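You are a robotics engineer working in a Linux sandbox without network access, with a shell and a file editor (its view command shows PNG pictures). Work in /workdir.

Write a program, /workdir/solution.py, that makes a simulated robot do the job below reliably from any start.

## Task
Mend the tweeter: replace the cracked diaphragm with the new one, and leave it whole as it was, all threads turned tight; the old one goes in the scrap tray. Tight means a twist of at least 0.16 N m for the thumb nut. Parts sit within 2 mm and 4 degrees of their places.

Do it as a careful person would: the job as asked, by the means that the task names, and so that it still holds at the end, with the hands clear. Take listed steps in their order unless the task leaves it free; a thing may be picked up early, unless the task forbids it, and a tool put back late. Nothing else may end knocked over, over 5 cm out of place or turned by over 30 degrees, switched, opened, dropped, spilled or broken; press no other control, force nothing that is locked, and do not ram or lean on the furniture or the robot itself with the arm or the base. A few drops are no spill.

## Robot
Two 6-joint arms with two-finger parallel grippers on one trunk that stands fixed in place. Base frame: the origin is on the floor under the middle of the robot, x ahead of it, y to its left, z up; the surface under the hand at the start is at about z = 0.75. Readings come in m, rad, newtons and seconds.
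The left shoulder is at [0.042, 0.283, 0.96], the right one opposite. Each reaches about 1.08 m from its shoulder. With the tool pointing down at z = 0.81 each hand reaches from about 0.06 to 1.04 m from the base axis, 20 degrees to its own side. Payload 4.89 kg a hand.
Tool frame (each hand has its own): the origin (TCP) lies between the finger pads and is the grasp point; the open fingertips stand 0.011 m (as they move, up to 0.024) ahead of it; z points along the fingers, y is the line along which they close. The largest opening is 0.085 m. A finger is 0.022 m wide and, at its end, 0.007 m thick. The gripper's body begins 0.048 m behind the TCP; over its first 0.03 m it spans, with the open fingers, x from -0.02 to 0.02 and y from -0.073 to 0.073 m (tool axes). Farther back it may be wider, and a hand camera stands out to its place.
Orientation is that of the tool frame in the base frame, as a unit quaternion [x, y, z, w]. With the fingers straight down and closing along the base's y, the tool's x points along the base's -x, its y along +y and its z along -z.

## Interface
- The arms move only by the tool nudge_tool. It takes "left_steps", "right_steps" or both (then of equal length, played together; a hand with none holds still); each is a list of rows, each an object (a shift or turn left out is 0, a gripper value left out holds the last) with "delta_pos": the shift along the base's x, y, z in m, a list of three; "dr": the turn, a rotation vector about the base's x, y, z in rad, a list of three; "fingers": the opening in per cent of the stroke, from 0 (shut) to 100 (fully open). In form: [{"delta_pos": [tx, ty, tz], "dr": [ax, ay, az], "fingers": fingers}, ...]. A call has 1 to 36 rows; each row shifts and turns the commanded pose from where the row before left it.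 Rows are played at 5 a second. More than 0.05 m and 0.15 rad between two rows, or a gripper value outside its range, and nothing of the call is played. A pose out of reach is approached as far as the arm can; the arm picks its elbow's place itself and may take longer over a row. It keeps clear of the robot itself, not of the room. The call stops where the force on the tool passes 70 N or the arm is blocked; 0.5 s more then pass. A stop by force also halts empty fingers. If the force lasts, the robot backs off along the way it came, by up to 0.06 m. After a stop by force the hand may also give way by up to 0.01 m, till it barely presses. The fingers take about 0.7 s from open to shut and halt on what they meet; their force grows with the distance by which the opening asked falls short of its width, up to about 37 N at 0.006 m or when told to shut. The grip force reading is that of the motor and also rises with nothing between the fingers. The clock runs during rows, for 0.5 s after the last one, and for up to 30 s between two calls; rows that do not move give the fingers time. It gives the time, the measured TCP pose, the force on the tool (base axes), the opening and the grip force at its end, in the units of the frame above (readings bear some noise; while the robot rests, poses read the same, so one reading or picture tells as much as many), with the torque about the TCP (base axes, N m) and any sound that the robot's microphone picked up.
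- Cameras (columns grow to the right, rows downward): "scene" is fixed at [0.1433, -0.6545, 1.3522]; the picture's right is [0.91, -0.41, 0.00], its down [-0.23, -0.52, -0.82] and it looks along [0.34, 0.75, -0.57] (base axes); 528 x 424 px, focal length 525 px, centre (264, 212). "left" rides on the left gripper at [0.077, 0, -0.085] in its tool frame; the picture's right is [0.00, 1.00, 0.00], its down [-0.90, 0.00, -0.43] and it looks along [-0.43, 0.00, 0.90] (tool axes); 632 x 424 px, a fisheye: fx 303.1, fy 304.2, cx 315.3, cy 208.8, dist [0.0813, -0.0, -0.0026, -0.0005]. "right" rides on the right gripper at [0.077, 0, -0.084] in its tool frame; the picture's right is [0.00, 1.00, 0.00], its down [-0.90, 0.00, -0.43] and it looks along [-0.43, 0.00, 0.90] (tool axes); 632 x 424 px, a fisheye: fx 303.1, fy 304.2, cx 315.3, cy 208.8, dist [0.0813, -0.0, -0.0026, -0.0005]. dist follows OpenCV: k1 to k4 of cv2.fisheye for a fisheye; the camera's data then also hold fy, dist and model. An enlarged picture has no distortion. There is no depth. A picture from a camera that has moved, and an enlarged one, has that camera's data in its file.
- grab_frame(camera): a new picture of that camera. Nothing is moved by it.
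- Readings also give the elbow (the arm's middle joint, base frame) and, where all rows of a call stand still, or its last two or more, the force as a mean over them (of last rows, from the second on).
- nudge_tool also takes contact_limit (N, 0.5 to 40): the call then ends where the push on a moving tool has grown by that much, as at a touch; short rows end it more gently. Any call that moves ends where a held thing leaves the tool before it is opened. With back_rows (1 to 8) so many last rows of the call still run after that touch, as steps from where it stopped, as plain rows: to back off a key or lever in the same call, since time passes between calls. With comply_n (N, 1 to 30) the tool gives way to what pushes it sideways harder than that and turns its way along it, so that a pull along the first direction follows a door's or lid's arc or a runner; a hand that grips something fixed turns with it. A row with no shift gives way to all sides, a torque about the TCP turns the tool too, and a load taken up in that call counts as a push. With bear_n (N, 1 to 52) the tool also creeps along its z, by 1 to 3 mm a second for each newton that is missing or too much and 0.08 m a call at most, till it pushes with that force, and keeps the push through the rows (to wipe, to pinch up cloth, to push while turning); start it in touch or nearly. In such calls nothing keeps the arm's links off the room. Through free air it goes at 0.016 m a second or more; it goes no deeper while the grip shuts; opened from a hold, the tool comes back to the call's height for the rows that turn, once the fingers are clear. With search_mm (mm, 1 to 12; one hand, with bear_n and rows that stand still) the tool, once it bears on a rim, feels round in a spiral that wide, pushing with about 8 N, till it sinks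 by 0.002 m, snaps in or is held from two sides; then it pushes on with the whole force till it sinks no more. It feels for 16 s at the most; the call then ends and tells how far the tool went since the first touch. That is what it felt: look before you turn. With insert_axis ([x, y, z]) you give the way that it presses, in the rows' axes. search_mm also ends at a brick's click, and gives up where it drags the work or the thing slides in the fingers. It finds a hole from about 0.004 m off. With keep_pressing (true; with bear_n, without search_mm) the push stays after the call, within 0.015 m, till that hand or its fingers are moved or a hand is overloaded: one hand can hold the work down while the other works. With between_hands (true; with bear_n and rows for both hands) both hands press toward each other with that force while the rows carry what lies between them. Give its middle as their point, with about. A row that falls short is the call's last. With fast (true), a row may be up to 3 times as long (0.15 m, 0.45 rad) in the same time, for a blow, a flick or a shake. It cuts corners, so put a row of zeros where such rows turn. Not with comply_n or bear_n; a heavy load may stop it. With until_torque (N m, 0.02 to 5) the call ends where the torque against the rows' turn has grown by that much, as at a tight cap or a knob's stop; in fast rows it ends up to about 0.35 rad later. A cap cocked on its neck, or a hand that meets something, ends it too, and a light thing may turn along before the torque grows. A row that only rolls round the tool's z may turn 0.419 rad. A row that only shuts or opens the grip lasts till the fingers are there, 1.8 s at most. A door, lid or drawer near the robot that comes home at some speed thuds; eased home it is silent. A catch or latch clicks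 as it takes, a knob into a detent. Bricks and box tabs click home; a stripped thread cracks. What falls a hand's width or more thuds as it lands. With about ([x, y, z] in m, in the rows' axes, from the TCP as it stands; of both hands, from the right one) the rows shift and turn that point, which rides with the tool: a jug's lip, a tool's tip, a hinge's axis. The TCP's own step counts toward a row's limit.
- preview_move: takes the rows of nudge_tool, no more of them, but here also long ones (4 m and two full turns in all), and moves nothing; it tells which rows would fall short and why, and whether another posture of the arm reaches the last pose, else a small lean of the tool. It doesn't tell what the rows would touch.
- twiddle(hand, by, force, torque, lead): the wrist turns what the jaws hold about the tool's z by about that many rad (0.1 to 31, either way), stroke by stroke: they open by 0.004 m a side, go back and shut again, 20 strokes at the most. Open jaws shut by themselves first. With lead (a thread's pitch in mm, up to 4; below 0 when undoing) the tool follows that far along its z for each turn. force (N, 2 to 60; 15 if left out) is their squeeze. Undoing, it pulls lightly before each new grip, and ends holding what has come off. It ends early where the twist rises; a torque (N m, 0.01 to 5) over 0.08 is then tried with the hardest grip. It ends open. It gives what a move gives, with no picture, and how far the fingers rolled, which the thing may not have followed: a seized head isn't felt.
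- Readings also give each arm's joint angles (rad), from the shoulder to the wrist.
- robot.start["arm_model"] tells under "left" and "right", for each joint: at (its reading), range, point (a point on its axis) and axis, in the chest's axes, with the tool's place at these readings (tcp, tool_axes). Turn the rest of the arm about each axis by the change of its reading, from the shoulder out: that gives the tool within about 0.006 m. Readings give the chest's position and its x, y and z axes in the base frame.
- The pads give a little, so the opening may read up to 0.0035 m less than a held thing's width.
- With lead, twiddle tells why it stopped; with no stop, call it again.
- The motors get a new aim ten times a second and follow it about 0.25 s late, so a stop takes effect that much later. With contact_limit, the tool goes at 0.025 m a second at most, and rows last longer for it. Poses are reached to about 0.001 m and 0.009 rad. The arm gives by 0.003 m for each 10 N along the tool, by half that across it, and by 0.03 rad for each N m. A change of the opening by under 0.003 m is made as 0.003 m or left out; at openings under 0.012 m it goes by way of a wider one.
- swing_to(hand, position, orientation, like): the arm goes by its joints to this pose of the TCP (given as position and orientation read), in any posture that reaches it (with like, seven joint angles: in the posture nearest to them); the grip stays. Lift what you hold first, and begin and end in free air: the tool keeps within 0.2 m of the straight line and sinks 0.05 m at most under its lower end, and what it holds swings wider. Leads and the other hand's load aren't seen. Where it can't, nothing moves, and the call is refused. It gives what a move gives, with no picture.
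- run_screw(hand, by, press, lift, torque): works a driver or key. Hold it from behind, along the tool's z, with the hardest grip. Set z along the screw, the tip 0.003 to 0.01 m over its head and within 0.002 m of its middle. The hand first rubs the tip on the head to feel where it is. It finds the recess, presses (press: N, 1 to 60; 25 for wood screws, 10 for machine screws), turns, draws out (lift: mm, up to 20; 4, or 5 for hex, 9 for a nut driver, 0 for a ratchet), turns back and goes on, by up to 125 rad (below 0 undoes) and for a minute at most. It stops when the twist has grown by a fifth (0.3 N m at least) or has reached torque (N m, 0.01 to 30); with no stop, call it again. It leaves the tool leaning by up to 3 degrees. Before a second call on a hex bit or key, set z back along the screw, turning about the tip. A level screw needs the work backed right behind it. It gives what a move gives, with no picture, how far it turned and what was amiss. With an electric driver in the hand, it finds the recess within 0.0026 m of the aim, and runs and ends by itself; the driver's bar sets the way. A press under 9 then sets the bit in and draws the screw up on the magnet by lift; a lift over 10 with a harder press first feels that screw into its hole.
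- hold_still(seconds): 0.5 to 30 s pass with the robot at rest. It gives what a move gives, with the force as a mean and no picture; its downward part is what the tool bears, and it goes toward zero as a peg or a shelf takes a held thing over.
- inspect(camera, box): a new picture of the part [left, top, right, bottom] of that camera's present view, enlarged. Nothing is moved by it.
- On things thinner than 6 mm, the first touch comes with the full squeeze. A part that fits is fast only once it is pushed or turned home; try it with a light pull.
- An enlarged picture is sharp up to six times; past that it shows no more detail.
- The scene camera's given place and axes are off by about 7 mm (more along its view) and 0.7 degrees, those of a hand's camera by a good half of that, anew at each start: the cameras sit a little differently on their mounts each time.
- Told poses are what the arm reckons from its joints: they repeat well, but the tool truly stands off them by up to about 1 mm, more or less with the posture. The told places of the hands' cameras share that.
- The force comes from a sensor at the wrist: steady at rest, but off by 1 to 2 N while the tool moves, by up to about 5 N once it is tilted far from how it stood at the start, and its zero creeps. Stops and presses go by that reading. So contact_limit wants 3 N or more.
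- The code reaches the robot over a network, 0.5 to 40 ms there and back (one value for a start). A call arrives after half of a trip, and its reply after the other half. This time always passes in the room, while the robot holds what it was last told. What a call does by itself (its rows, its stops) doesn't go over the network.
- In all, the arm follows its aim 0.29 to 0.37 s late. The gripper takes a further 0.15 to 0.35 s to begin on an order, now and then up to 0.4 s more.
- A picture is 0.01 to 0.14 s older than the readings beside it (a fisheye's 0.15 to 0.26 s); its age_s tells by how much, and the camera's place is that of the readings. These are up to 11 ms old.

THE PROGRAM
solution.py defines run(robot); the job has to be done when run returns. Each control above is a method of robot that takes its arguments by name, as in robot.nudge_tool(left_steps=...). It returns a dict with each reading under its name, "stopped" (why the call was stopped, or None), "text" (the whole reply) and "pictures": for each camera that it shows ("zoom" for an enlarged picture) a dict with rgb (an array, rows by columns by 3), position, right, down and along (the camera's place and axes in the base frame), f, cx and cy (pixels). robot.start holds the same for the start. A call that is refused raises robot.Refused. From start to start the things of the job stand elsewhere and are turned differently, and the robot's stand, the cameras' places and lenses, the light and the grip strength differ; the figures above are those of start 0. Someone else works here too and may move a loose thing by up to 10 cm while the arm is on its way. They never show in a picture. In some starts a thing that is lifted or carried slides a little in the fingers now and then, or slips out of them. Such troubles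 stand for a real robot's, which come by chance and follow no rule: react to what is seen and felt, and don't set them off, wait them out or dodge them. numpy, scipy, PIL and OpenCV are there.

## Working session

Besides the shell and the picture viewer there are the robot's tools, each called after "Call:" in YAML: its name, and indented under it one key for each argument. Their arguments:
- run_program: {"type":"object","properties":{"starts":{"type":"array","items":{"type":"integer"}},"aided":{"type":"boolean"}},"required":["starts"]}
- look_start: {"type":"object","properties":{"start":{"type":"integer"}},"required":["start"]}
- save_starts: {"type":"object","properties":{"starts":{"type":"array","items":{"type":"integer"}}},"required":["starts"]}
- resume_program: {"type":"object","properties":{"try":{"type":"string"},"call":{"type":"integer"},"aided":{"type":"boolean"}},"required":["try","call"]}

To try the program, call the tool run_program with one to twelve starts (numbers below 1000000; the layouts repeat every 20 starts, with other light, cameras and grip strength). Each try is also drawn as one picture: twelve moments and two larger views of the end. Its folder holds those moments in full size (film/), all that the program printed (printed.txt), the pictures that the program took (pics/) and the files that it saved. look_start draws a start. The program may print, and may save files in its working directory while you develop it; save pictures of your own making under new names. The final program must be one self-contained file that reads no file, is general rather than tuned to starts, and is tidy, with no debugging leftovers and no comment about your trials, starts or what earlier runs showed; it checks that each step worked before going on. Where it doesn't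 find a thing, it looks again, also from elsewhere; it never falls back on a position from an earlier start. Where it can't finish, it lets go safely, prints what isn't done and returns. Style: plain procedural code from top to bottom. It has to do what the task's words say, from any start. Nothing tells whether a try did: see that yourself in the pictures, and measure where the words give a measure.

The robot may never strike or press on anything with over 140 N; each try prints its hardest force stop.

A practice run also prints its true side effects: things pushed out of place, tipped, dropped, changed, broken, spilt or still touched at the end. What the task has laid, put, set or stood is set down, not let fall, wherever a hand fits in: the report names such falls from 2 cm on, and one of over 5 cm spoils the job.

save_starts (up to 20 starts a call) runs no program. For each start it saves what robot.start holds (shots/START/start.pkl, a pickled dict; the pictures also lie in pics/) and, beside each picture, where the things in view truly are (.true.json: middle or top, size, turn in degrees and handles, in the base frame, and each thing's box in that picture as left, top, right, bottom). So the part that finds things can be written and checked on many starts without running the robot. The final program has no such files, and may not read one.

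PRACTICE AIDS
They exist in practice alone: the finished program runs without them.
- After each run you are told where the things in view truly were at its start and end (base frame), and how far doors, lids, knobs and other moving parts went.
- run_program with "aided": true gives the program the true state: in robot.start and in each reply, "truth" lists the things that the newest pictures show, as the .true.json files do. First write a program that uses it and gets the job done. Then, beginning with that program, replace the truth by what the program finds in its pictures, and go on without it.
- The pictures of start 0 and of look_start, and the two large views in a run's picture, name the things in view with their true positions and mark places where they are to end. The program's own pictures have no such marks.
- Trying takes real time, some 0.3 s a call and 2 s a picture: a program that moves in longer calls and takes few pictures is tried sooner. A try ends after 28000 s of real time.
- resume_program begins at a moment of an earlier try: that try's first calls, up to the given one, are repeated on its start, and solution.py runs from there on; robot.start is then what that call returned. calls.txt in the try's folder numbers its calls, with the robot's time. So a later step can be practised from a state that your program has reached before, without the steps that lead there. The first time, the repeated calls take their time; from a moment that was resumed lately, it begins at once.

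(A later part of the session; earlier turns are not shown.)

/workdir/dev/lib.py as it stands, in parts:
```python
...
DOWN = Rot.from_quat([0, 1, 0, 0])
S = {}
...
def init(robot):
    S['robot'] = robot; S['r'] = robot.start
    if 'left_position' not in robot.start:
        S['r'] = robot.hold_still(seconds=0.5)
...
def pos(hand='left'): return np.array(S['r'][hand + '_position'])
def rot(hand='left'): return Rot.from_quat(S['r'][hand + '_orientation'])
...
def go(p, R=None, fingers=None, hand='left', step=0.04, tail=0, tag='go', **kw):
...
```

```bash
cd /workdir; ls; ls dev runs; cat dev/lib.py
```

```text
dev
mont.py
pics
runs
shots
solution.py
start0
tab.py
dev:
e1.py
e2.py
e3.py
e4.py
e5.py
e6.py
e7.py
e8.py
lib.py
mk.sh

runs:
002_start1
003_start5
004_start5
005_start5
006_start5
007_start5
008_start5
009_start5
010_start5
011_start10
011_start3
011_start5
import numpy as np, cv2, json, pickle
from scipy.spatial.transform import Rotation as Rot
np.set_printoptions(precision=4, suppress=True, linewidth=160)
DOWN = Rot.from_quat([0, 1, 0, 0])
S = {}
STD = ('t:', 'left_', 'right_', 'chest', 'left joints', 'right joints')
def yaw(a): return Rot.from_rotvec([0, 0, np.radians(a)]) * DOWN
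def init(robot):
    S['robot'] = robot; S['r'] = robot.start
    if 'left_position' not in robot.start:
        S['r'] = robot.hold_still(seconds=0.5)
def note(r, tag='', hand='left'):
    S['r'] = r
    rv = (Rot.from_quat(r[hand + '_orientation']) * DOWN.inv()).as_rotvec()
    ex = [l for l in r['text'].split('\n') if not l.startswith(STD)]
    print(f"{tag:10s} t={r['t']} p={np.array(r[hand+'_position'])} rv={np.degrees(rv).round(2)} F={r[hand+'_contact_force']} T={r[hand+'_wrist_torque']} gap={r[hand+'_finger_gap']} g={r[hand+'_gripper_force']} stop={str(r['stopped'])[:110]}", [e[:200] for e in ex if e != r['stopped']] if ex else '')
    return r
def pos(hand='left'): return np.array(S['r'][hand + '_position'])
def rot(hand='left'): return Rot.from_quat(S['r'][hand + '_orientation'])
def rows(rs, hand='left', tag='rows', **kw):
    return note(S['robot'].nudge_tool(**{hand + '_steps': rs}, **kw), tag, hand)
def go(p, R=None, fingers=None, hand='left', step=0.04, tail=0, tag='go', **kw):
    if hand + 'c' not in S: sync(hand)
    pc, Rc = S[hand + 'c']
    d = np.array(p) - pc
    rv = (R * Rc.inv()).as_rotvec() if R is not None else np.zeros(3)
    n = int(max(1, np.ceil(np.linalg.norm(d) / step), np.ceil(np.linalg.norm(rv) / 0.14)))
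    rs = [dict(delta_pos=list(a), dr=list(b)) for a, b in zip(split(d, n), split(rv, n))] + [dict(delta_pos=[0, 0, 0]) for _ in range(tail)]
    if fingers is not None:
        for x in rs: x['fingers'] = fingers / 0.085 * 100
    r = rows(rs, hand, tag, **kw)
    S[hand + 'c'] = (np.array(p, float), R if R is not None else Rc)
    if r['stopped']: S[hand + 'c'] = (np.array([p[0], p[1], pos(hand)[2]]), S[hand + 'c'][1])
    return r
def sync(hand='left'): S[hand + 'c'] = (pos(hand), rot(hand))
def by(d, **kw):
    if 'leftc' not in S: sync()
    return go(S['leftc'][0] + np.array(d), **kw)
def tw(**kw):
    r = note(S['robot'].twiddle(hand='left', **kw), 'twiddle'); sync(); return r
def hold(s=0.6):
    r = note(S['robot'].hold_still(seconds=s), 'hold'); print('        mean', r.get('left_mean force')); return r
def grip(w, hand='left'): return rows([dict(fingers=w / 0.085 * 100)], hand, 'grip')
def shot(name, cam='left', box=None):
    if box is None: r = S['robot'].grab_frame(camera=cam); p = r['pictures'][cam]
    else: r = S['robot'].inspect(camera=cam, box=box); p = r['pictures']['zoom']
    p['tcp'] = pos(); p['quat'] = rot().as_quat(); p['truth'] = r.get('truth'); p['gap'] = S['r']['left_finger_gap']
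    cv2.imwrite(name + '.png', p['rgb'][:, :, ::-1]); pickle.dump(p, open(name + '.pkl', 'wb'))
    S['truth'] = r.get('truth')
    return p
def truth(*keys, tr=None):
    for t in (tr or S.get('truth') or S['r'].get('truth') or []):
        if 'centre' in t and any(k in t['name'] for k in keys or ['diaph', 'tweeter', 'nut', 'ring', 'felt', 'pad', 'spacer', 'damp']) and 'leaf' not in t['name']:
            print('     ', t['name'], t['centre'], t.get('size'), 'yaw', t.get('yaw'), 'tilt', t.get('tilt'), t.get('foot_top_z'))
def scene_box(name, P, half=35):
    p = S['robot'].start['pictures'].get('scene') if 'scene' in S['robot'].start.get('pictures', {}) else S.get('scene') or S['robot'].grab_frame(camera='scene')['pictures']['scene']
    S['scene'] = p
    d = np.array(P) - p['position']; z = d @ p['along']
    u = p['cx'] + p['f'] * (d @ p['right']) / z; v = p['cy'] + p['f'] * (d @ p['down']) / z
    return shot(name, 'scene', [int(u - half * 1.25), int(v - half), int(u + half * 1.25), int(v + half)])
def q6(): return S['r']['left_joint angles'][6]
def rollrows(a, step=0.41):
    n = int(np.ceil(abs(a) / step)); return [dict(dr=list(b)) for b in split([0, 0, a], n)]
def roll(a, step=0.41, pre=[], post=[], **kw):
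    r = rows(pre + rollrows(a, step) + post, tag='roll', **kw)
    pc, Rc = S['leftc']
    dz = sum(np.array(x.get('delta_pos', [0, 0, 0])) for x in pre + post) if pre + post else 0
    S['leftc'] = (pc + dz, Rot.from_rotvec([0, 0, a]) * Rc)
    if r['stopped']:
        e = (rot() * S['leftc'][1].inv()).as_rotvec()
        S['leftc'] = (S['leftc'][0], Rot.from_rotvec([0, 0, e[2]]) * S['leftc'][1])
    return r
def F(w): return dict(fingers=w / 0.085 * 100)
def fine(p, R=DOWN, tol=0.0004, n=4):
    p = np.array(p, float); c = p.copy()
    go(c, R)
    for i in range(n):
        e = p - pos()
        if np.linalg.norm(e) < tol: break
        c = c + 0.7 * e
        go(c, R, tag='fine')

def reach(w): return float(np.interp(w, [0, 0.022, 0.03, 0.045, 0.06, 0.085], [0.0241, 0.0242, 0.0237, 0.0219, 0.0188, 0.011]))
def touch(z, lim=4, step=0.001): return go([*S['leftc'][0][:2], z], step=step, contact_limit=lim, tag='touch')

def split(v, n): return np.round(np.diff(np.round(np.outer(np.arange(n + 1) / n, v), 4), axis=0), 4)
```

```bash
cd /workdir; cat dev/e8.py; cat dev/mk.sh; cat mont.py; ls runs/011_start5 runs/011_start5/* | head -80
```

```text
def run(robot):
    init(robot)
    B = [215, 170, 415, 370]
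    def Z(dz): return [dict(delta_pos=[0, 0, dz])]
    nuts = sorted([t['centre'] for t in robot.start['truth'] if t['name'] == 'thumb nut'])
    C = np.mean(nuts, 0)[:2]
    go([0.40, -0.40, 1.12], DOWN, hand='right')
    go([*pos()[:2], 1.10], DOWN)
    go([0.38, 0.13, 1.10], DOWN); shot('wide')
    for k, (dx, dy, z, a) in enumerate([(0, 0, 0.96, 0), (-0.02, 0, 0.90, 0), (0, 0, 0.91, 90), (0, 0, 0.91, -90), (-0.03, 0.04, 0.91, 0)]):
        go([C[0] + dx, C[1] + dy, z], yaw(a), tail=1)
        shot(f'cal{k}', box=[165, 70, 465, 370])
    p = C + 0.037 * np.array([-0.5, 0.866])
    go([*p, 0.92], DOWN, fingers=0.034)
    go([*p, 0.871], DOWN)
    roll(-2.85 - q6())
    for k in range(7):
        roll(5.7, pre=[F(0.019)])
        if k < 6: roll(-5.7, pre=[F(0.032)], post=Z(0.0009))
    by([0, 0, 0.012], step=0.002, contact_limit=6)
    hold()
    touch(0.87, 4)
    truth('nut', 'magnet'); shot('a', box=B); truth('nut', 'magnet')
    roll(-5.7, pre=Z(-0.001), until_torque=0.1)
    shot('b', box=B); truth('nut', 'magnet')
    by([0, 0, 0.003], step=0.001, contact_limit=5); hold(); by([0, 0, -0.001])
    for k in range(5):
        roll(2.85 - q6(), pre=[F(0.032)])
        roll(-5.7, pre=[F(0.019)] + Z(-0.0009), until_torque=0.1)
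        shot(f'n{k}', box=B); truth('nut', 'magnet')
    roll(2.85 - q6(), pre=[F(0.032)])
    grip(0.0); hold()
    for k in range(40):
        r = roll(-0.14)
        if abs(r['left_wrist_torque'][2]) > 0.3: break
    hold(); shot('z', box=B); truth('nut', 'magnet', 'cover')
    grip(0.032); hold()
#!/bin/bash
cat /workdir/dev/lib.py /workdir/dev/$1 > /workdir/solution.py
import sys,cv2,numpy as np
def mont(out,files,cols=3,h=None,gamma=1.0):
    ims=[cv2.imread(f) for f in files]
    if h: ims=[cv2.resize(i,(int(i.shape[1]*h/i.shape[0]),h),interpolation=cv2.INTER_AREA if i.shape[0]>h else cv2.INTER_CUBIC) for i in ims]
    H=max(i.shape[0] for i in ims);W=max(i.shape[1] for i in ims)
    rows=(len(ims)+cols-1)//cols
    M=np.zeros((rows*H,cols*W,3),np.uint8)
    for k,i in enumerate(ims):
        if gamma!=1: i=(255*(i/255.)**gamma).astype(np.uint8)
        i=i.copy()
        cv2.putText(i,'/'.join(files[k].split('/')[-2:])[-34:],(3,14),cv2.FONT_HERSHEY_SIMPLEX,0.45,(0,255,255),1)
        M[k//cols*H:k//cols*H+i.shape[0],k%cols*W:k%cols*W+i.shape[1]]=i
    cv2.imwrite(out,M)
if __name__=='__main__':
    a=sys.argv
    mont(a[1],a[5:],int(a[2]),int(a[3]) or None,float(a[4]))
runs/011_start5/a.pkl
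runs/011_start5/a.png
runs/011_start5/b.pkl
runs/011_start5/b.png
runs/011_start5/cal0.pkl
runs/011_start5/cal0.png
runs/011_start5/cal1.pkl
runs/011_start5/cal1.png
runs/011_start5/cal2.pkl
runs/011_start5/cal2.png
runs/011_start5/cal3.pkl
runs/011_start5/cal3.png
runs/011_start5/cal4.pkl
runs/011_start5/cal4.png
runs/011_start5/calls.txt
runs/011_start5/film.png
runs/011_start5/n0.pkl
runs/011_start5/n0.png
runs/011_start5/n1.pkl
runs/011_start5/n1.png
runs/011_start5/n2.pkl
runs/011_start5/n2.png
runs/011_start5/n3.pkl
runs/011_start5/n3.png
runs/011_start5/n4.pkl
runs/011_start5/n4.png
runs/011_start5/printed.txt
runs/011_start5/solution.py
runs/011_start5/wide.pkl
runs/011_start5/wide.png
runs/011_start5/z.pkl
runs/011_start5/z.png

runs/011_start5:
a.pkl
a.png
b.pkl
b.png
cal0.pkl
cal0.png
cal1.pkl
cal1.png
cal2.pkl
cal2.png
cal3.pkl
cal3.png
cal4.pkl
cal4.png
calls.txt
film
film.png
n0.pkl
n0.png
n1.pkl
n1.png
n2.pkl
n2.png
n3.pkl
n3.png
n4.pkl
n4.png
pics
printed.txt
solution.py
wide.pkl
wide.png
z.pkl
z.png

runs/011_start5/film:
00_0s.png
01_12s.png
02_23s.png
03_37s.png
04_54s.png
05_70s.png
06_90s.png
07_104s.png
08_123s.png
09_139s.png
```

```bash
cd /workdir; python3 mont.py pics/m.png 3 0 1.0 runs/011_start5/wide.png runs/011_start5/cal{0,1,2,3,4}.png
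```

```text
(no output)
```

View /workdir/pics/m.png

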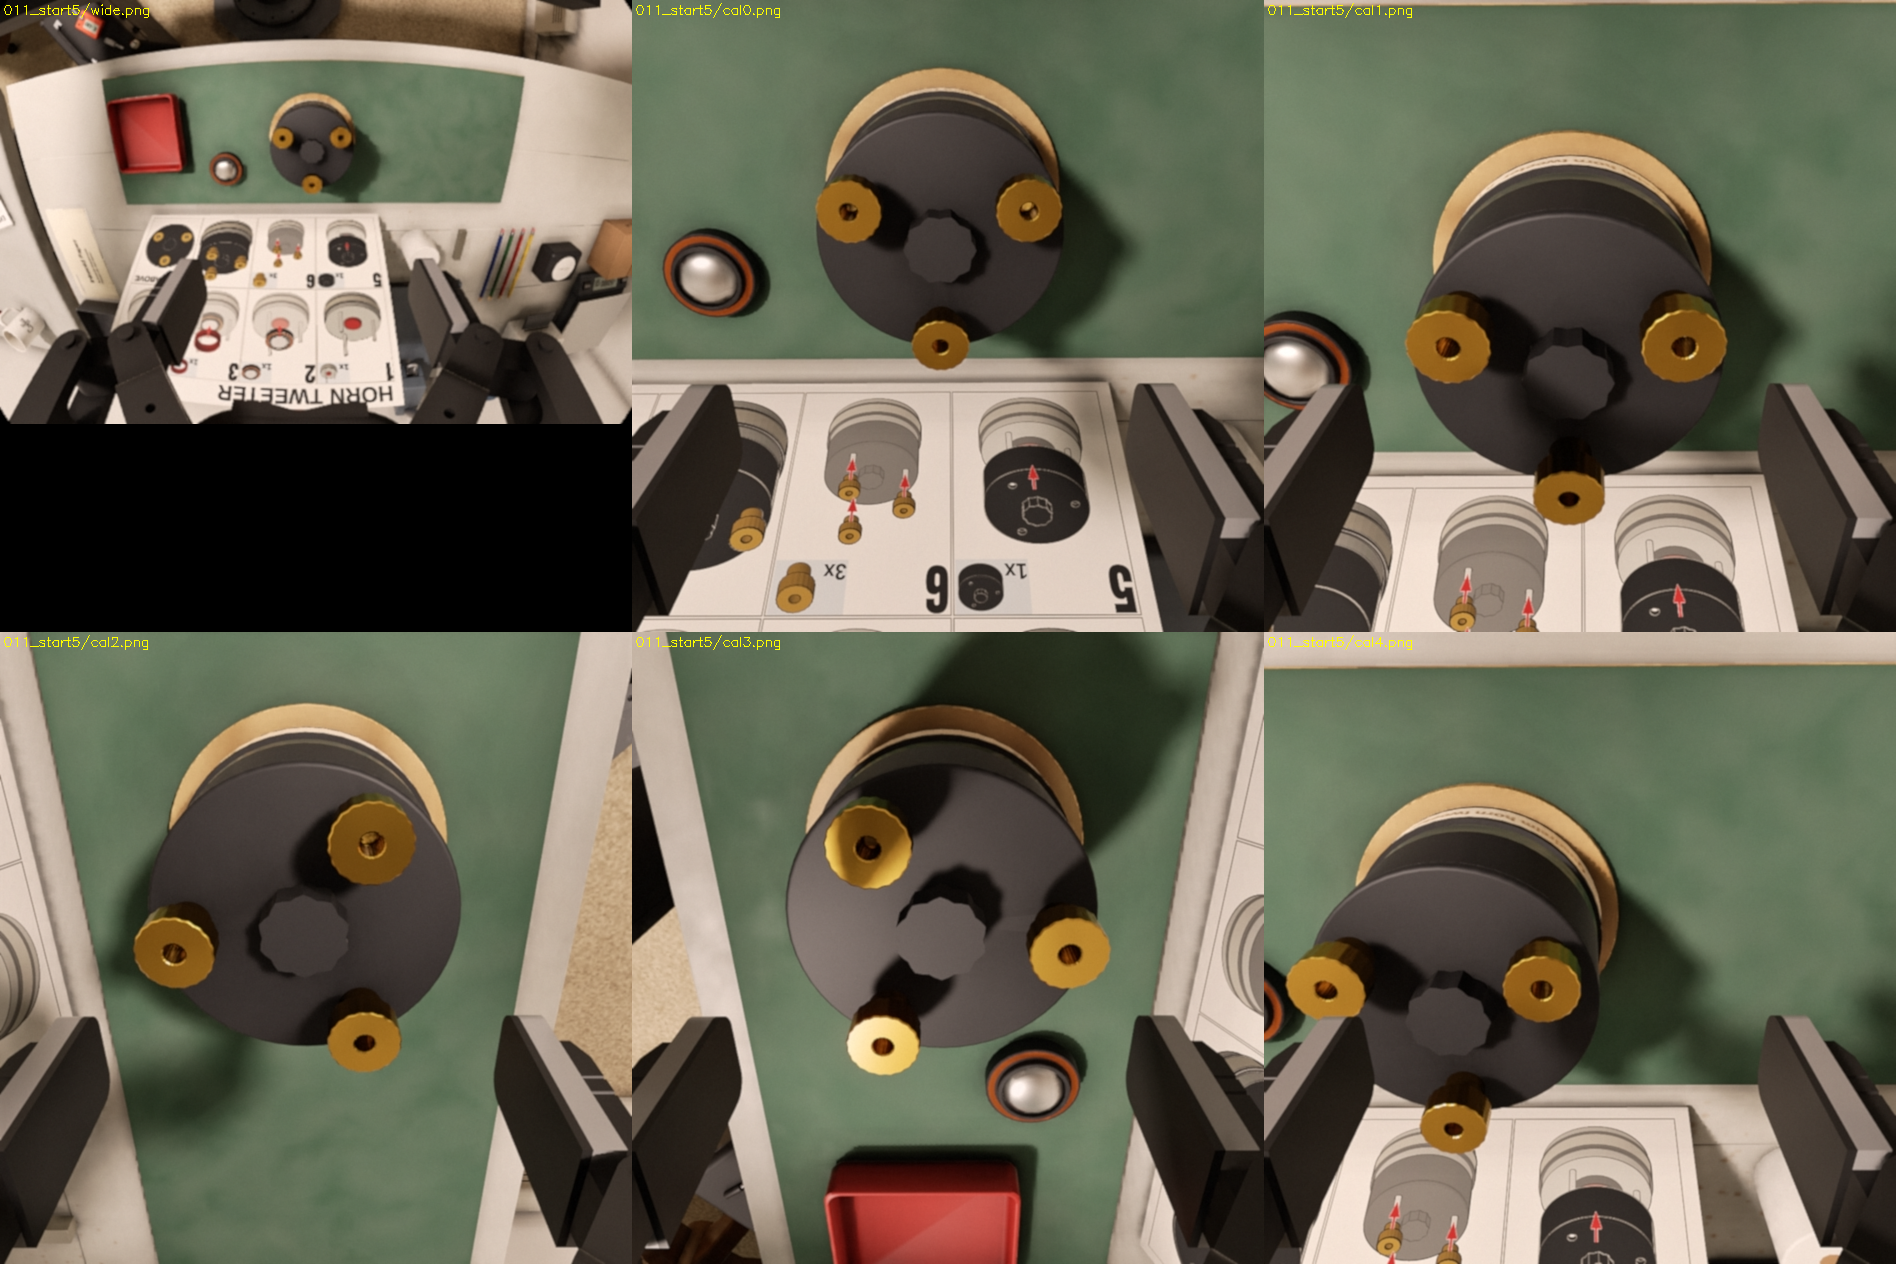

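```bash
cd /workdir; ls runs/008_start5/*.png runs/009_start5/*.png runs/007_start5/*.png runs/006_start5/*.png | tr '\n' ' '; python3 mont.py pics/m.png 4 420 1.0 runs/008_start5/{pad0,pad1,pad2,ring0,ring1,ring2,old0,old1,old2,tray,tray1,bare}.png;  python3 mont.py pics/m2.png 4 420 1.0 runs/009_start5/{new0,new1,new2,new3,ring,pad,cov0,cov1,nut0,nut1}.png runs/007_start5/cover{1,2}.png
```

```text
runs/006_start5/cover.png runs/006_start5/film.png runs/006_start5/held0.png runs/006_start5/held1.png runs/006_start5/held2.png runs/006_start5/parked0.png runs/006_start5/parked1.png runs/006_start5/parked2.png runs/007_start5/cover.png runs/007_start5/cover1.png runs/007_start5/cover2.png runs/007_start5/cover3.png runs/007_start5/cover4.png runs/007_start5/film.png runs/007_start5/held0.png runs/007_start5/held1.png runs/007_start5/held2.png runs/007_start5/in0.png runs/007_start5/n0.png runs/007_start5/n1.png runs/007_start5/n2.png runs/007_start5/n3.png runs/007_start5/n4.png runs/007_start5/n5.png runs/007_start5/n6.png runs/007_start5/s1.png runs/007_start5/s2.png runs/007_start5/s3.png runs/008_start5/bare.png runs/008_start5/film.png runs/008_start5/old0.png runs/008_start5/old1.png runs/008_start5/old2.png runs/008_start5/pad0.png runs/008_start5/pad1.png runs/008_start5/pad2.png runs/008_start5/pad3.png runs/008_start5/ring0.png runs/008_start5/ring1.png runs/008_start5/ring2.png runs/008_start5/ring3.png runs/008_start5/ring4.png runs/008_start5/s0.png runs/008_start5/s1.png runs/008_start5/s2.png runs/008_start5/s3.png runs/008_start5/s4.png runs/008_start5/tray.png runs/008_start5/tray1.png runs/009_start5/cov0.png runs/009_start5/cov1.png runs/009_start5/film.png runs/009_start5/new0.png runs/009_start5/new1.png runs/009_start5/new2.png runs/009_start5/new3.png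 runs/009_start5/nut0.png runs/009_start5/nut1.png runs/009_start5/pad.png runs/009_start5/ring.png 
```

View /workdir/pics/m.png

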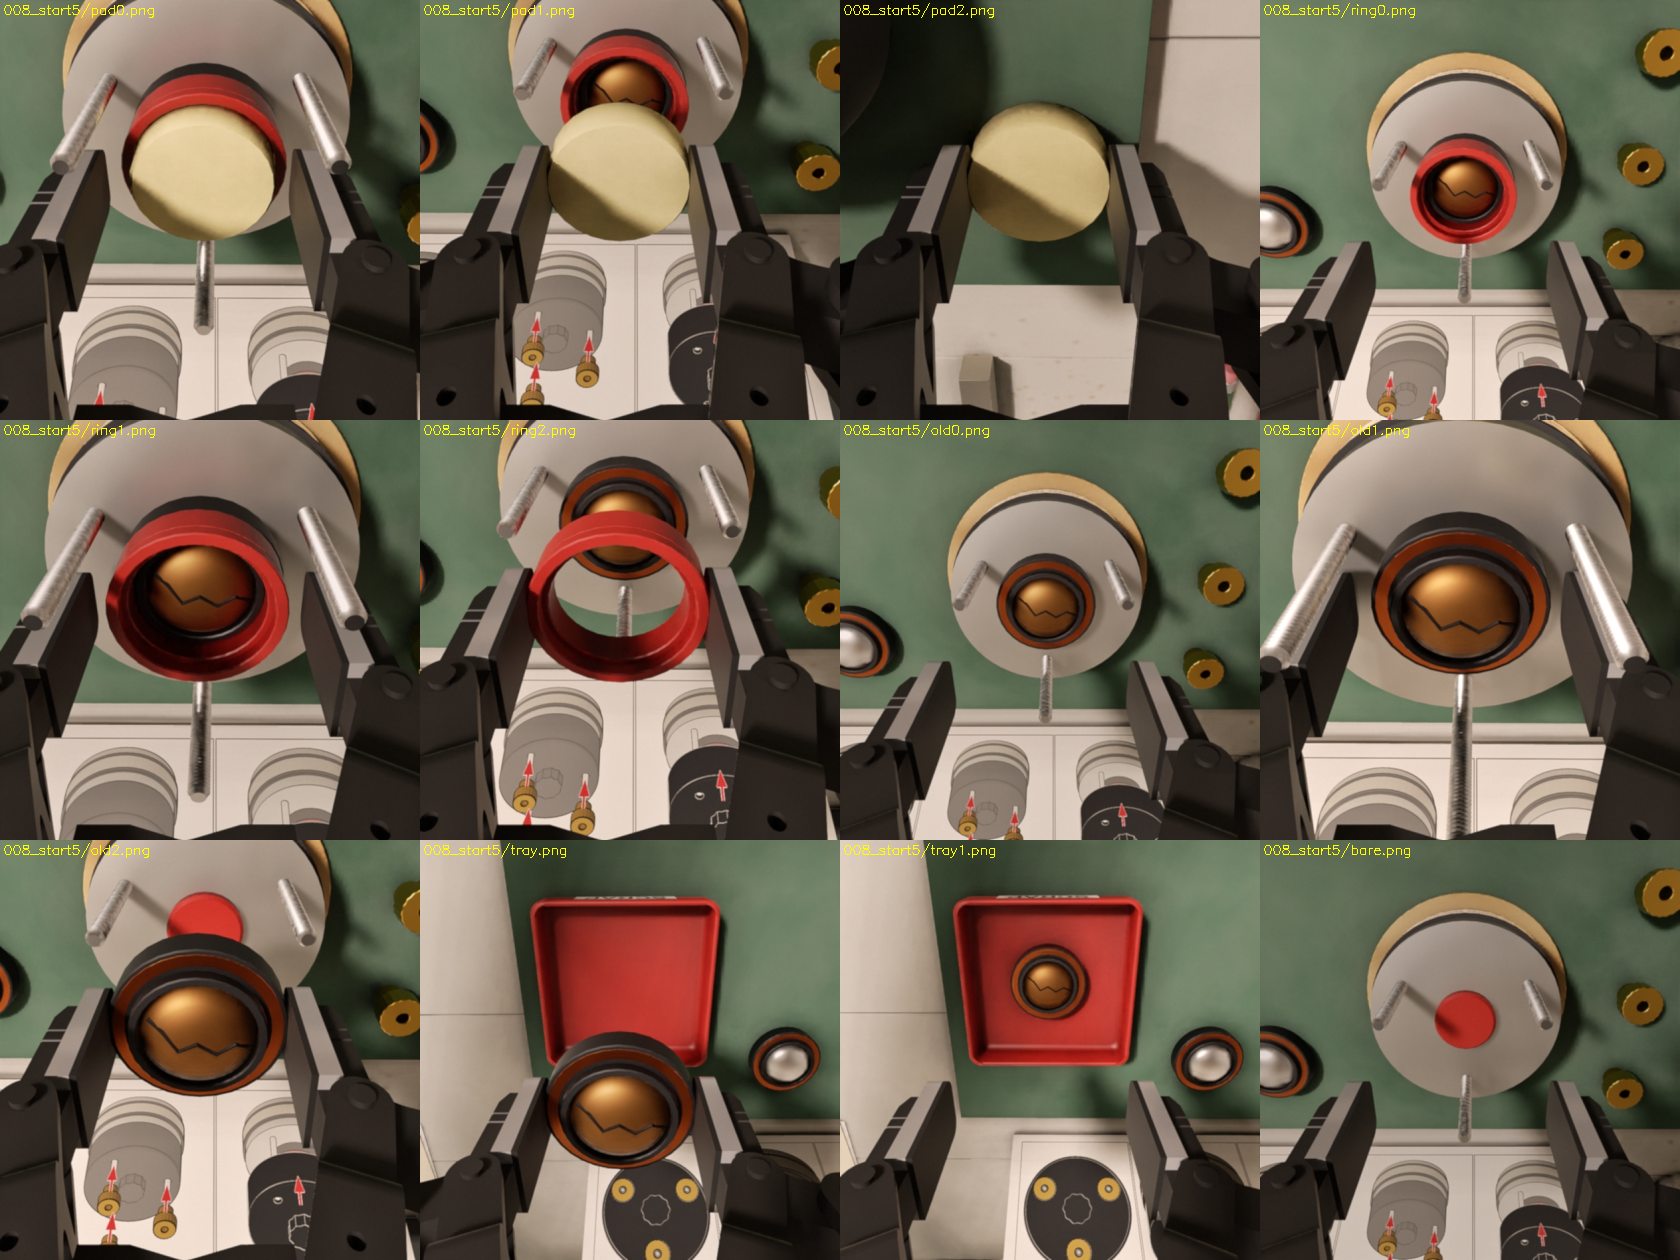

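View /workdir/pics/m2.png

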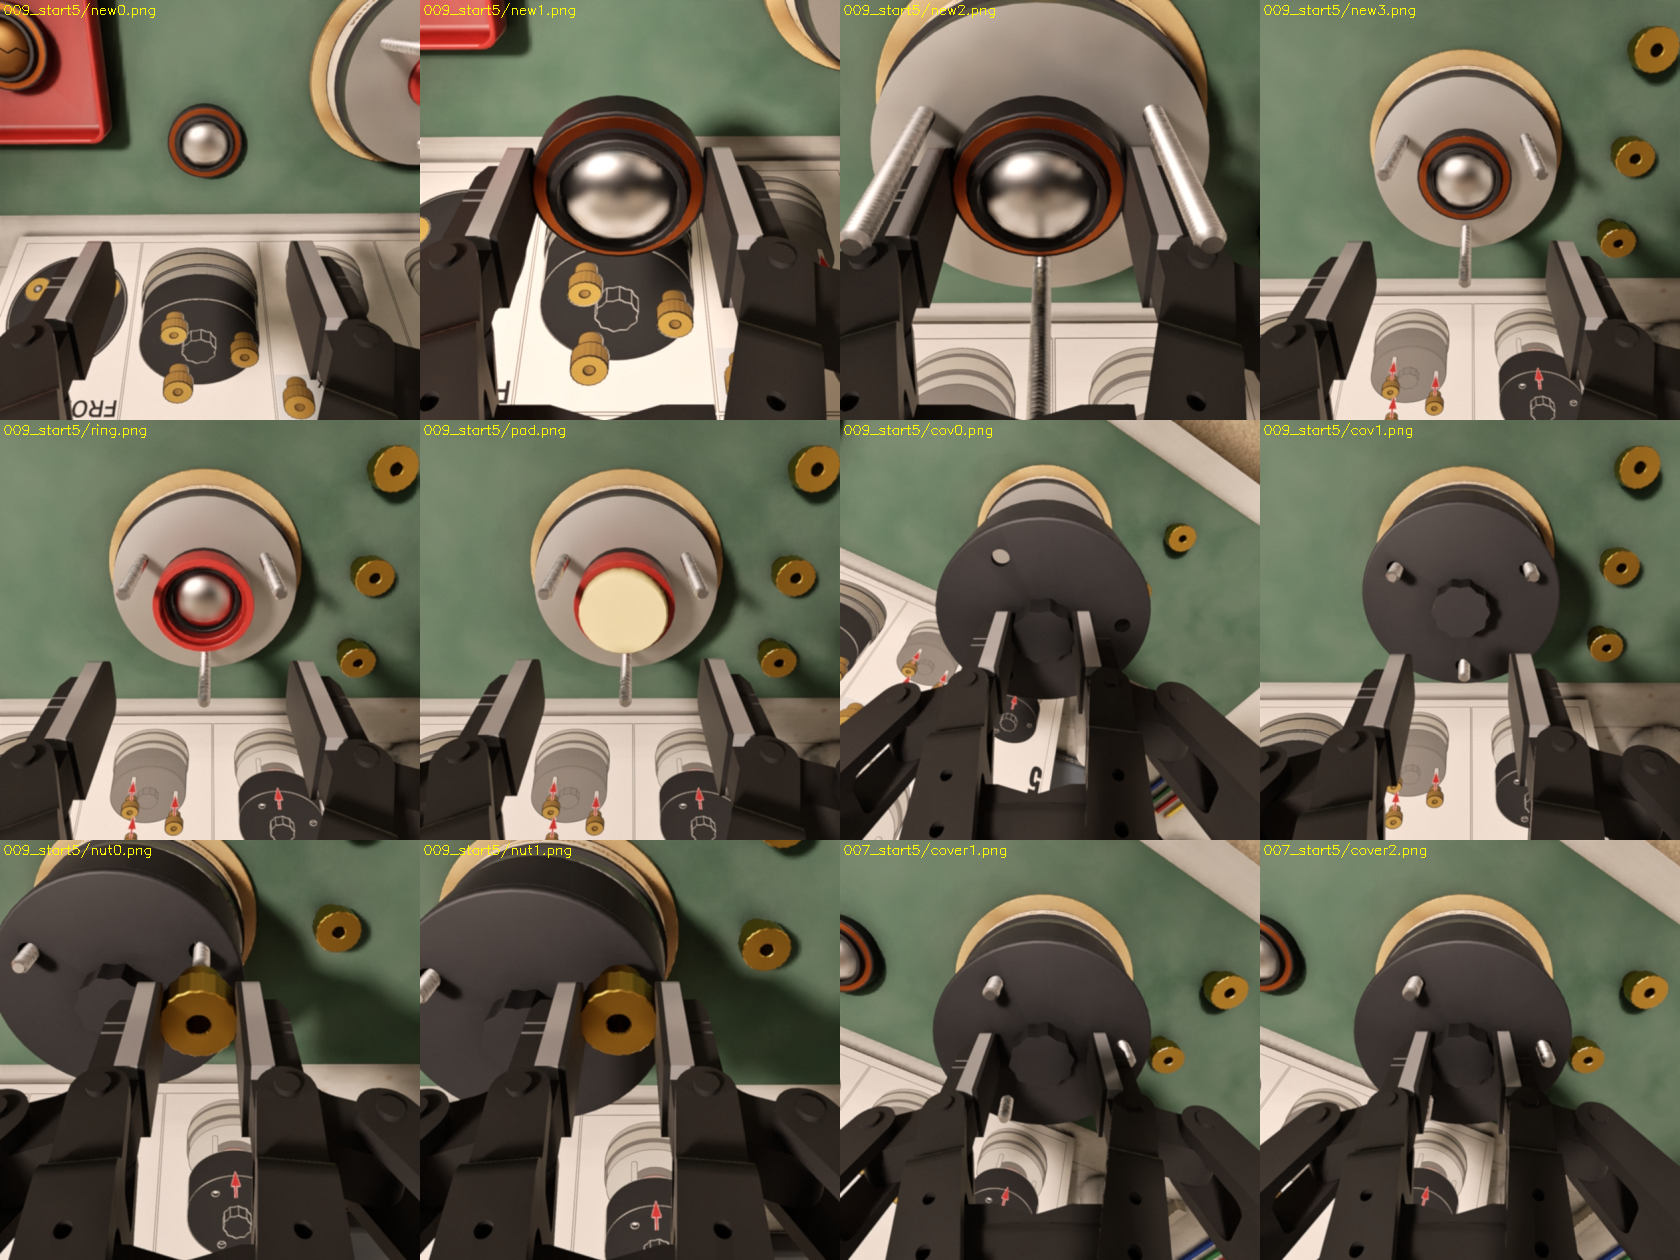

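```bash
cd /workdir; cat > dev/e9.py <<'EOF'
def run(robot):
    init(robot)
    nuts = sorted([t['centre'] for t in robot.start['truth'] if t['name'] == 'thumb nut'])
    C = np.mean(nuts, 0)[:2]
    go([0.40, -0.40, 1.12], DOWN, hand='right')
    go([*pos()[:2], 1.10], DOWN)
    P = np.array([*C, 0.93])
    go(P, DOWN)
    log = []
    def st(p, tag, **kw):
        go(p, DOWN, tag=tag, **kw)
        log.append([tag, list(np.array(p) - P), list(pos() - P), list((rot() * DOWN.inv()).as_rotvec()), S['r']['left_joint angles']])
    for ax in (1, 0):
        e = np.eye(3)[ax]
        for k in list(range(0, 12)) + list(range(12, -12, -1)) + list(range(-12, 1)):
            st(P + e * 0.0002 * k, f'ax{ax}')
    for d in ([0, .02, 0], [0, -.02, 0], [.02, 0, 0], [-.02, 0, 0], [0, 0, .02], [0, 0, -.02], [0, .1, 0], [0, -.1, 0], [0, .003, 0], [0, -.003, 0]):
        st(P + d, 'off'); st(P, 'back'); st(P, 'wait', tail=4)
        st(P - [0, 0, 0.02], 'down', step=0.002); st(P, 'up')
    json.dump(log, open('log.json', 'w'))
EOF
bash dev/mk.sh e9.py
```

```text
(no output)
```

Call:
run_program:
  starts: [5]
  aided: true

```text
start 5: the program ran to its end; ended at 151 s after 151 calls; force stops 0; side effects: none; picture: runs/012_start5/film.png
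truly, at the start (base frame, m): new diaphragm middle [0.437, 0.002, 0.768], turned -90.0 degrees; tweeter cover middle [0.392, 0.13, 0.822], turned -90.0 degrees; thumb nut middle [0.429, 0.13, 0.846], turned -90.0 degrees; thumb nut middle [0.374, 0.162, 0.846], turned -90.0 degrees; thumb nut middle [0.374, 0.098, 0.846], turned -90.0 degrees; scrap tray top [0.377, -0.115, 0.764], turned -90.0 degrees; heavy stapler lever middle [0.837, 0.335, 0.954], turned to -0.0 degrees (shut 0.0, open 32.0); paper roll middle [0.575, 0.305, 0.778], turned 180.0 degrees; tweeter leaflet middle [0.596, 0.043, 0.881], turned -90.0 degrees; staple strip middle [0.58, 0.39, 0.755], turned -90.0 degrees; pencil middle [0.64, 0.475, 0.753], turned -90.0 degrees; adding machine total key middle [0.729, -0.129, 0.781], slid to -0.0 (shut 0.0, open 0.003); hole punch lever middle [0.879, 0.114, 0.929], turned to -0.0 degrees (shut 0.0, open 34.0); adding machine zero key middle [0.729, -0.101, 0.781], slid to -0.0 (shut 0.0, open 0.003); pencil middle [0.64, 0.499, 0.753], turned -90.0 degrees; scrap tray middle [0.377, -0.115, 0.772], turned -90.0 degrees
truly, at the end (base frame, m): new diaphragm middle [0.437, 0.002, 0.768], turned -90.0 degrees; tweeter cover middle [0.392, 0.13, 0.822], turned -90.0 degrees; thumb nut middle [0.429, 0.13, 0.846], turned -90.0 degrees; thumb nut middle [0.374, 0.162, 0.846], turned -90.0 degrees; thumb nut middle [0.374, 0.098, 0.846], turned -90.0 degrees; scrap tray top [0.377, -0.115, 0.764], turned -90.0 degrees; tweeter magnet middle [0.392, 0.13, 0.804], turned -90.0 degrees; repair work board middle [0.392, 0.13, 0.758], turned -90.0 degrees; tweeter leaflet middle [0.596, 0.043, 0.881], turned -90.0 degrees; paper roll middle [0.575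, 0.305, 0.778], turned 180.0 degrees; scrap tray middle [0.377, -0.115, 0.772], turned -90.0 degrees; staple strip middle [0.58, 0.39, 0.755], turned -90.0 degrees; letter middle [0.618, -0.35, 0.752], turned -178.0 degrees; letter middle [0.618, -0.35, 0.751], turned 180.0 degrees; adding machine zero key middle [0.729, -0.101, 0.781], slid to -0.0 (shut 0.0, open 0.003); adding machine one key middle [0.756, -0.073, 0.787], slid to -0.0 (shut 0.0, open 0.003)
truly, parts that move: heavy stapler lever turns from 0 (shut) to 32 (open) degrees: -0 at the start, -0 to -0 on the way, -0 at the end; adding machine total key slides from 0 (shut) to 3 (open) mm: -0 at the start, -0 to -0 on the way, -0 at the end; hole punch lever turns from 0 (shut) to 34 (open) degrees: -0 at the start, -0 to -0 on the way, -0 at the end; adding machine zero key slides from 0 (shut) to 3 (open) mm: -0 at the start, -0 to -0 on the way, -0 at the end; heavy stapler staple magazine slides from 0 (shut) to 85 (open) mm: 0 at the start, 0 to 0 on the way, 0 at the end; adding machine one key slides from 0 (shut) to 3 (open) mm: -0 at the start, -0 to -0 on the way, -0 at the end; adding machine two key slides from 0 (shut) to 3 (open) mm: -0 at the start, -0 to -0 on the way, -0 at the end; adding machine three key slides from 0 (shut) to 3 (open) mm: -0 at the start, -0 to -0 on the way, -0 at the end
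] F=[-0.1, -1.0, 0.0] T=[0.14, 0.0, -0.01] gap=0.0852 g=0.0 stop=None 
wait       t=126.3 p=[0.3919 0.1306 0.9297] rv=[ 0.   -0.11  0.  ] F=[-0.4, -1.0, -0.2] T=[0.16, -0.05, -0.01] gap=0.0852 g=0.0 stop=None 
down       t=129.1 p=[0.3919 0.1305 0.9105] rv=[0. 0. 0.] F=[-0.4, -1.1, -0.4] T=[0.17, -0.06, 0.01] gap=0.0852 g=0.0 stop=None 
up         t=129.9 p=[0.3918 0.1307 0.9299] rv=[ 0.   -0.11  0.  ] F=[-0.1, -0.9, -1.0] T=[0.13, -0.02, 0.0] gap=0.0852 g=0.0 stop=None 
off        t=131.1 p=[0.3917 0.0303 0.9299] rv=[ 0.23 -0.11  0.  ] F=[0.0, -0.9, -0.1] T=[0.14, 0.01, 0.0] gap=0.0852 g=0.0 stop=None 
back       t=132.3 p=[0.3913 0.1304 0.9297] rv=[-0.34 -0.11  0.  ] F=[-0.3, -1.0, -0.7] T=[0.16, -0.04, 0.0] gap=0.0852 g=0.1 stop=None 
wait       t=133.9 p=[0.3918 0.1308 0.9297] rv=[ 0.   -0.11  0.  ] F=[0.8, -1.2, -0.8] T=[0.17, 0.12, 0.0] gap=0.0852 g=0.0 stop=None 
down       t=136.7 p=[0.392  0.1305 0.9101] rv=[ 0.   -0.11  0.  ] F=[0.1, -0.8, -0.2] T=[0.13, 0.01, 0.01] gap=0.0852 g=0.1 stop=None 
up         t=137.4 p=[0.3918 0.1308 0.93  ] rv=[ 0.   -0.11  0.  ] F=[-0.3, -1.1, -0.3] T=[0.16, -0.05, -0.01] gap=0.0852 g=0.1 stop=None 
off        t=138.2 p=[0.3918 0.1334 0.9302] rv=[ 0.   -0.11  0.  ] F=[0.1, -0.8, -0.9] T=[0.13, 0.02, 0.0] gap=0.0852 g=0.1 stop=None 
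back       t=139.0 p=[0.3919 0.1307 0.9299] rv=[0. 0. 0.] F=[0.1, 0.0, -0.4] T=[0.0, 0.02, 0.0] gap=0.0852 g=0.1 stop=None 
wait       t=140.6 p=[0.392  0.1307 0.93  ] rv=[ 0.   -0.11  0.  ] F=[0.0, -0.1, -0.4] T=[0.02, 0.01, 0.0] gap=0.0852 g=0.2 stop=None 
down       t=143.4 p=[0.3917 0.1306 0.9096] rv=[ 0.   -0.11  0.  ] F=[0.0, -0.5, -0.3] T=[0.07, 0.0, 0.0] gap=0.0852 g=0.1 stop=None 
up         t=144.2 p=[0.3918 0.1307 0.9297] rv=[ 0.   -0.11  0.  ] F=[0.3, -0.9, -0.3] T=[0.13, 0.03, -0.02] gap=0.0852 g=0.1 stop=None 
off        t=144.9 p=[0.3916 0.1277 0.9297] rv=[0. 0. 0.] F=[0.2, -0.6, 0.1] T=[0.09, 0.04, -0.01] gap=0.0852 g=0.1 stop=None 
back       t=145.7 p=[0.3922 0.13   0.9296] rv=[ 0.   -0.11  0.  ] F=[0.1, -0.7, -0.2] T=[0.11, 0.03, -0.01] gap=0.0852 g=0.1 stop=None 
wait       t=147.3 p=[0.3922 0.13   0.9296] rv=[ 0.   -0.11  0.  ] F=[0.0, -0.9, -0.3] T=[0.13, 0.0, -0.01] gap=0.0852 g=0.1 stop=None 
down       t=150.1 p=[0.392  0.1304 0.9098] rv=[ 0.   -0.11  0.  ] F=[-0.6, -0.3, -0.1] T=[0.05, -0.07, 0.01] gap=0.0852 g=0.0 stop=None 
up         t=150.9 p=[0.3916 0.1305 0.9295] rv=[ 0.   -0.11  0.  ] F=[-0.2, -0.2, -1.1] T=[0.04, -0.02, -0.01] gap=0.0852 g=0.0 stop=None
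```

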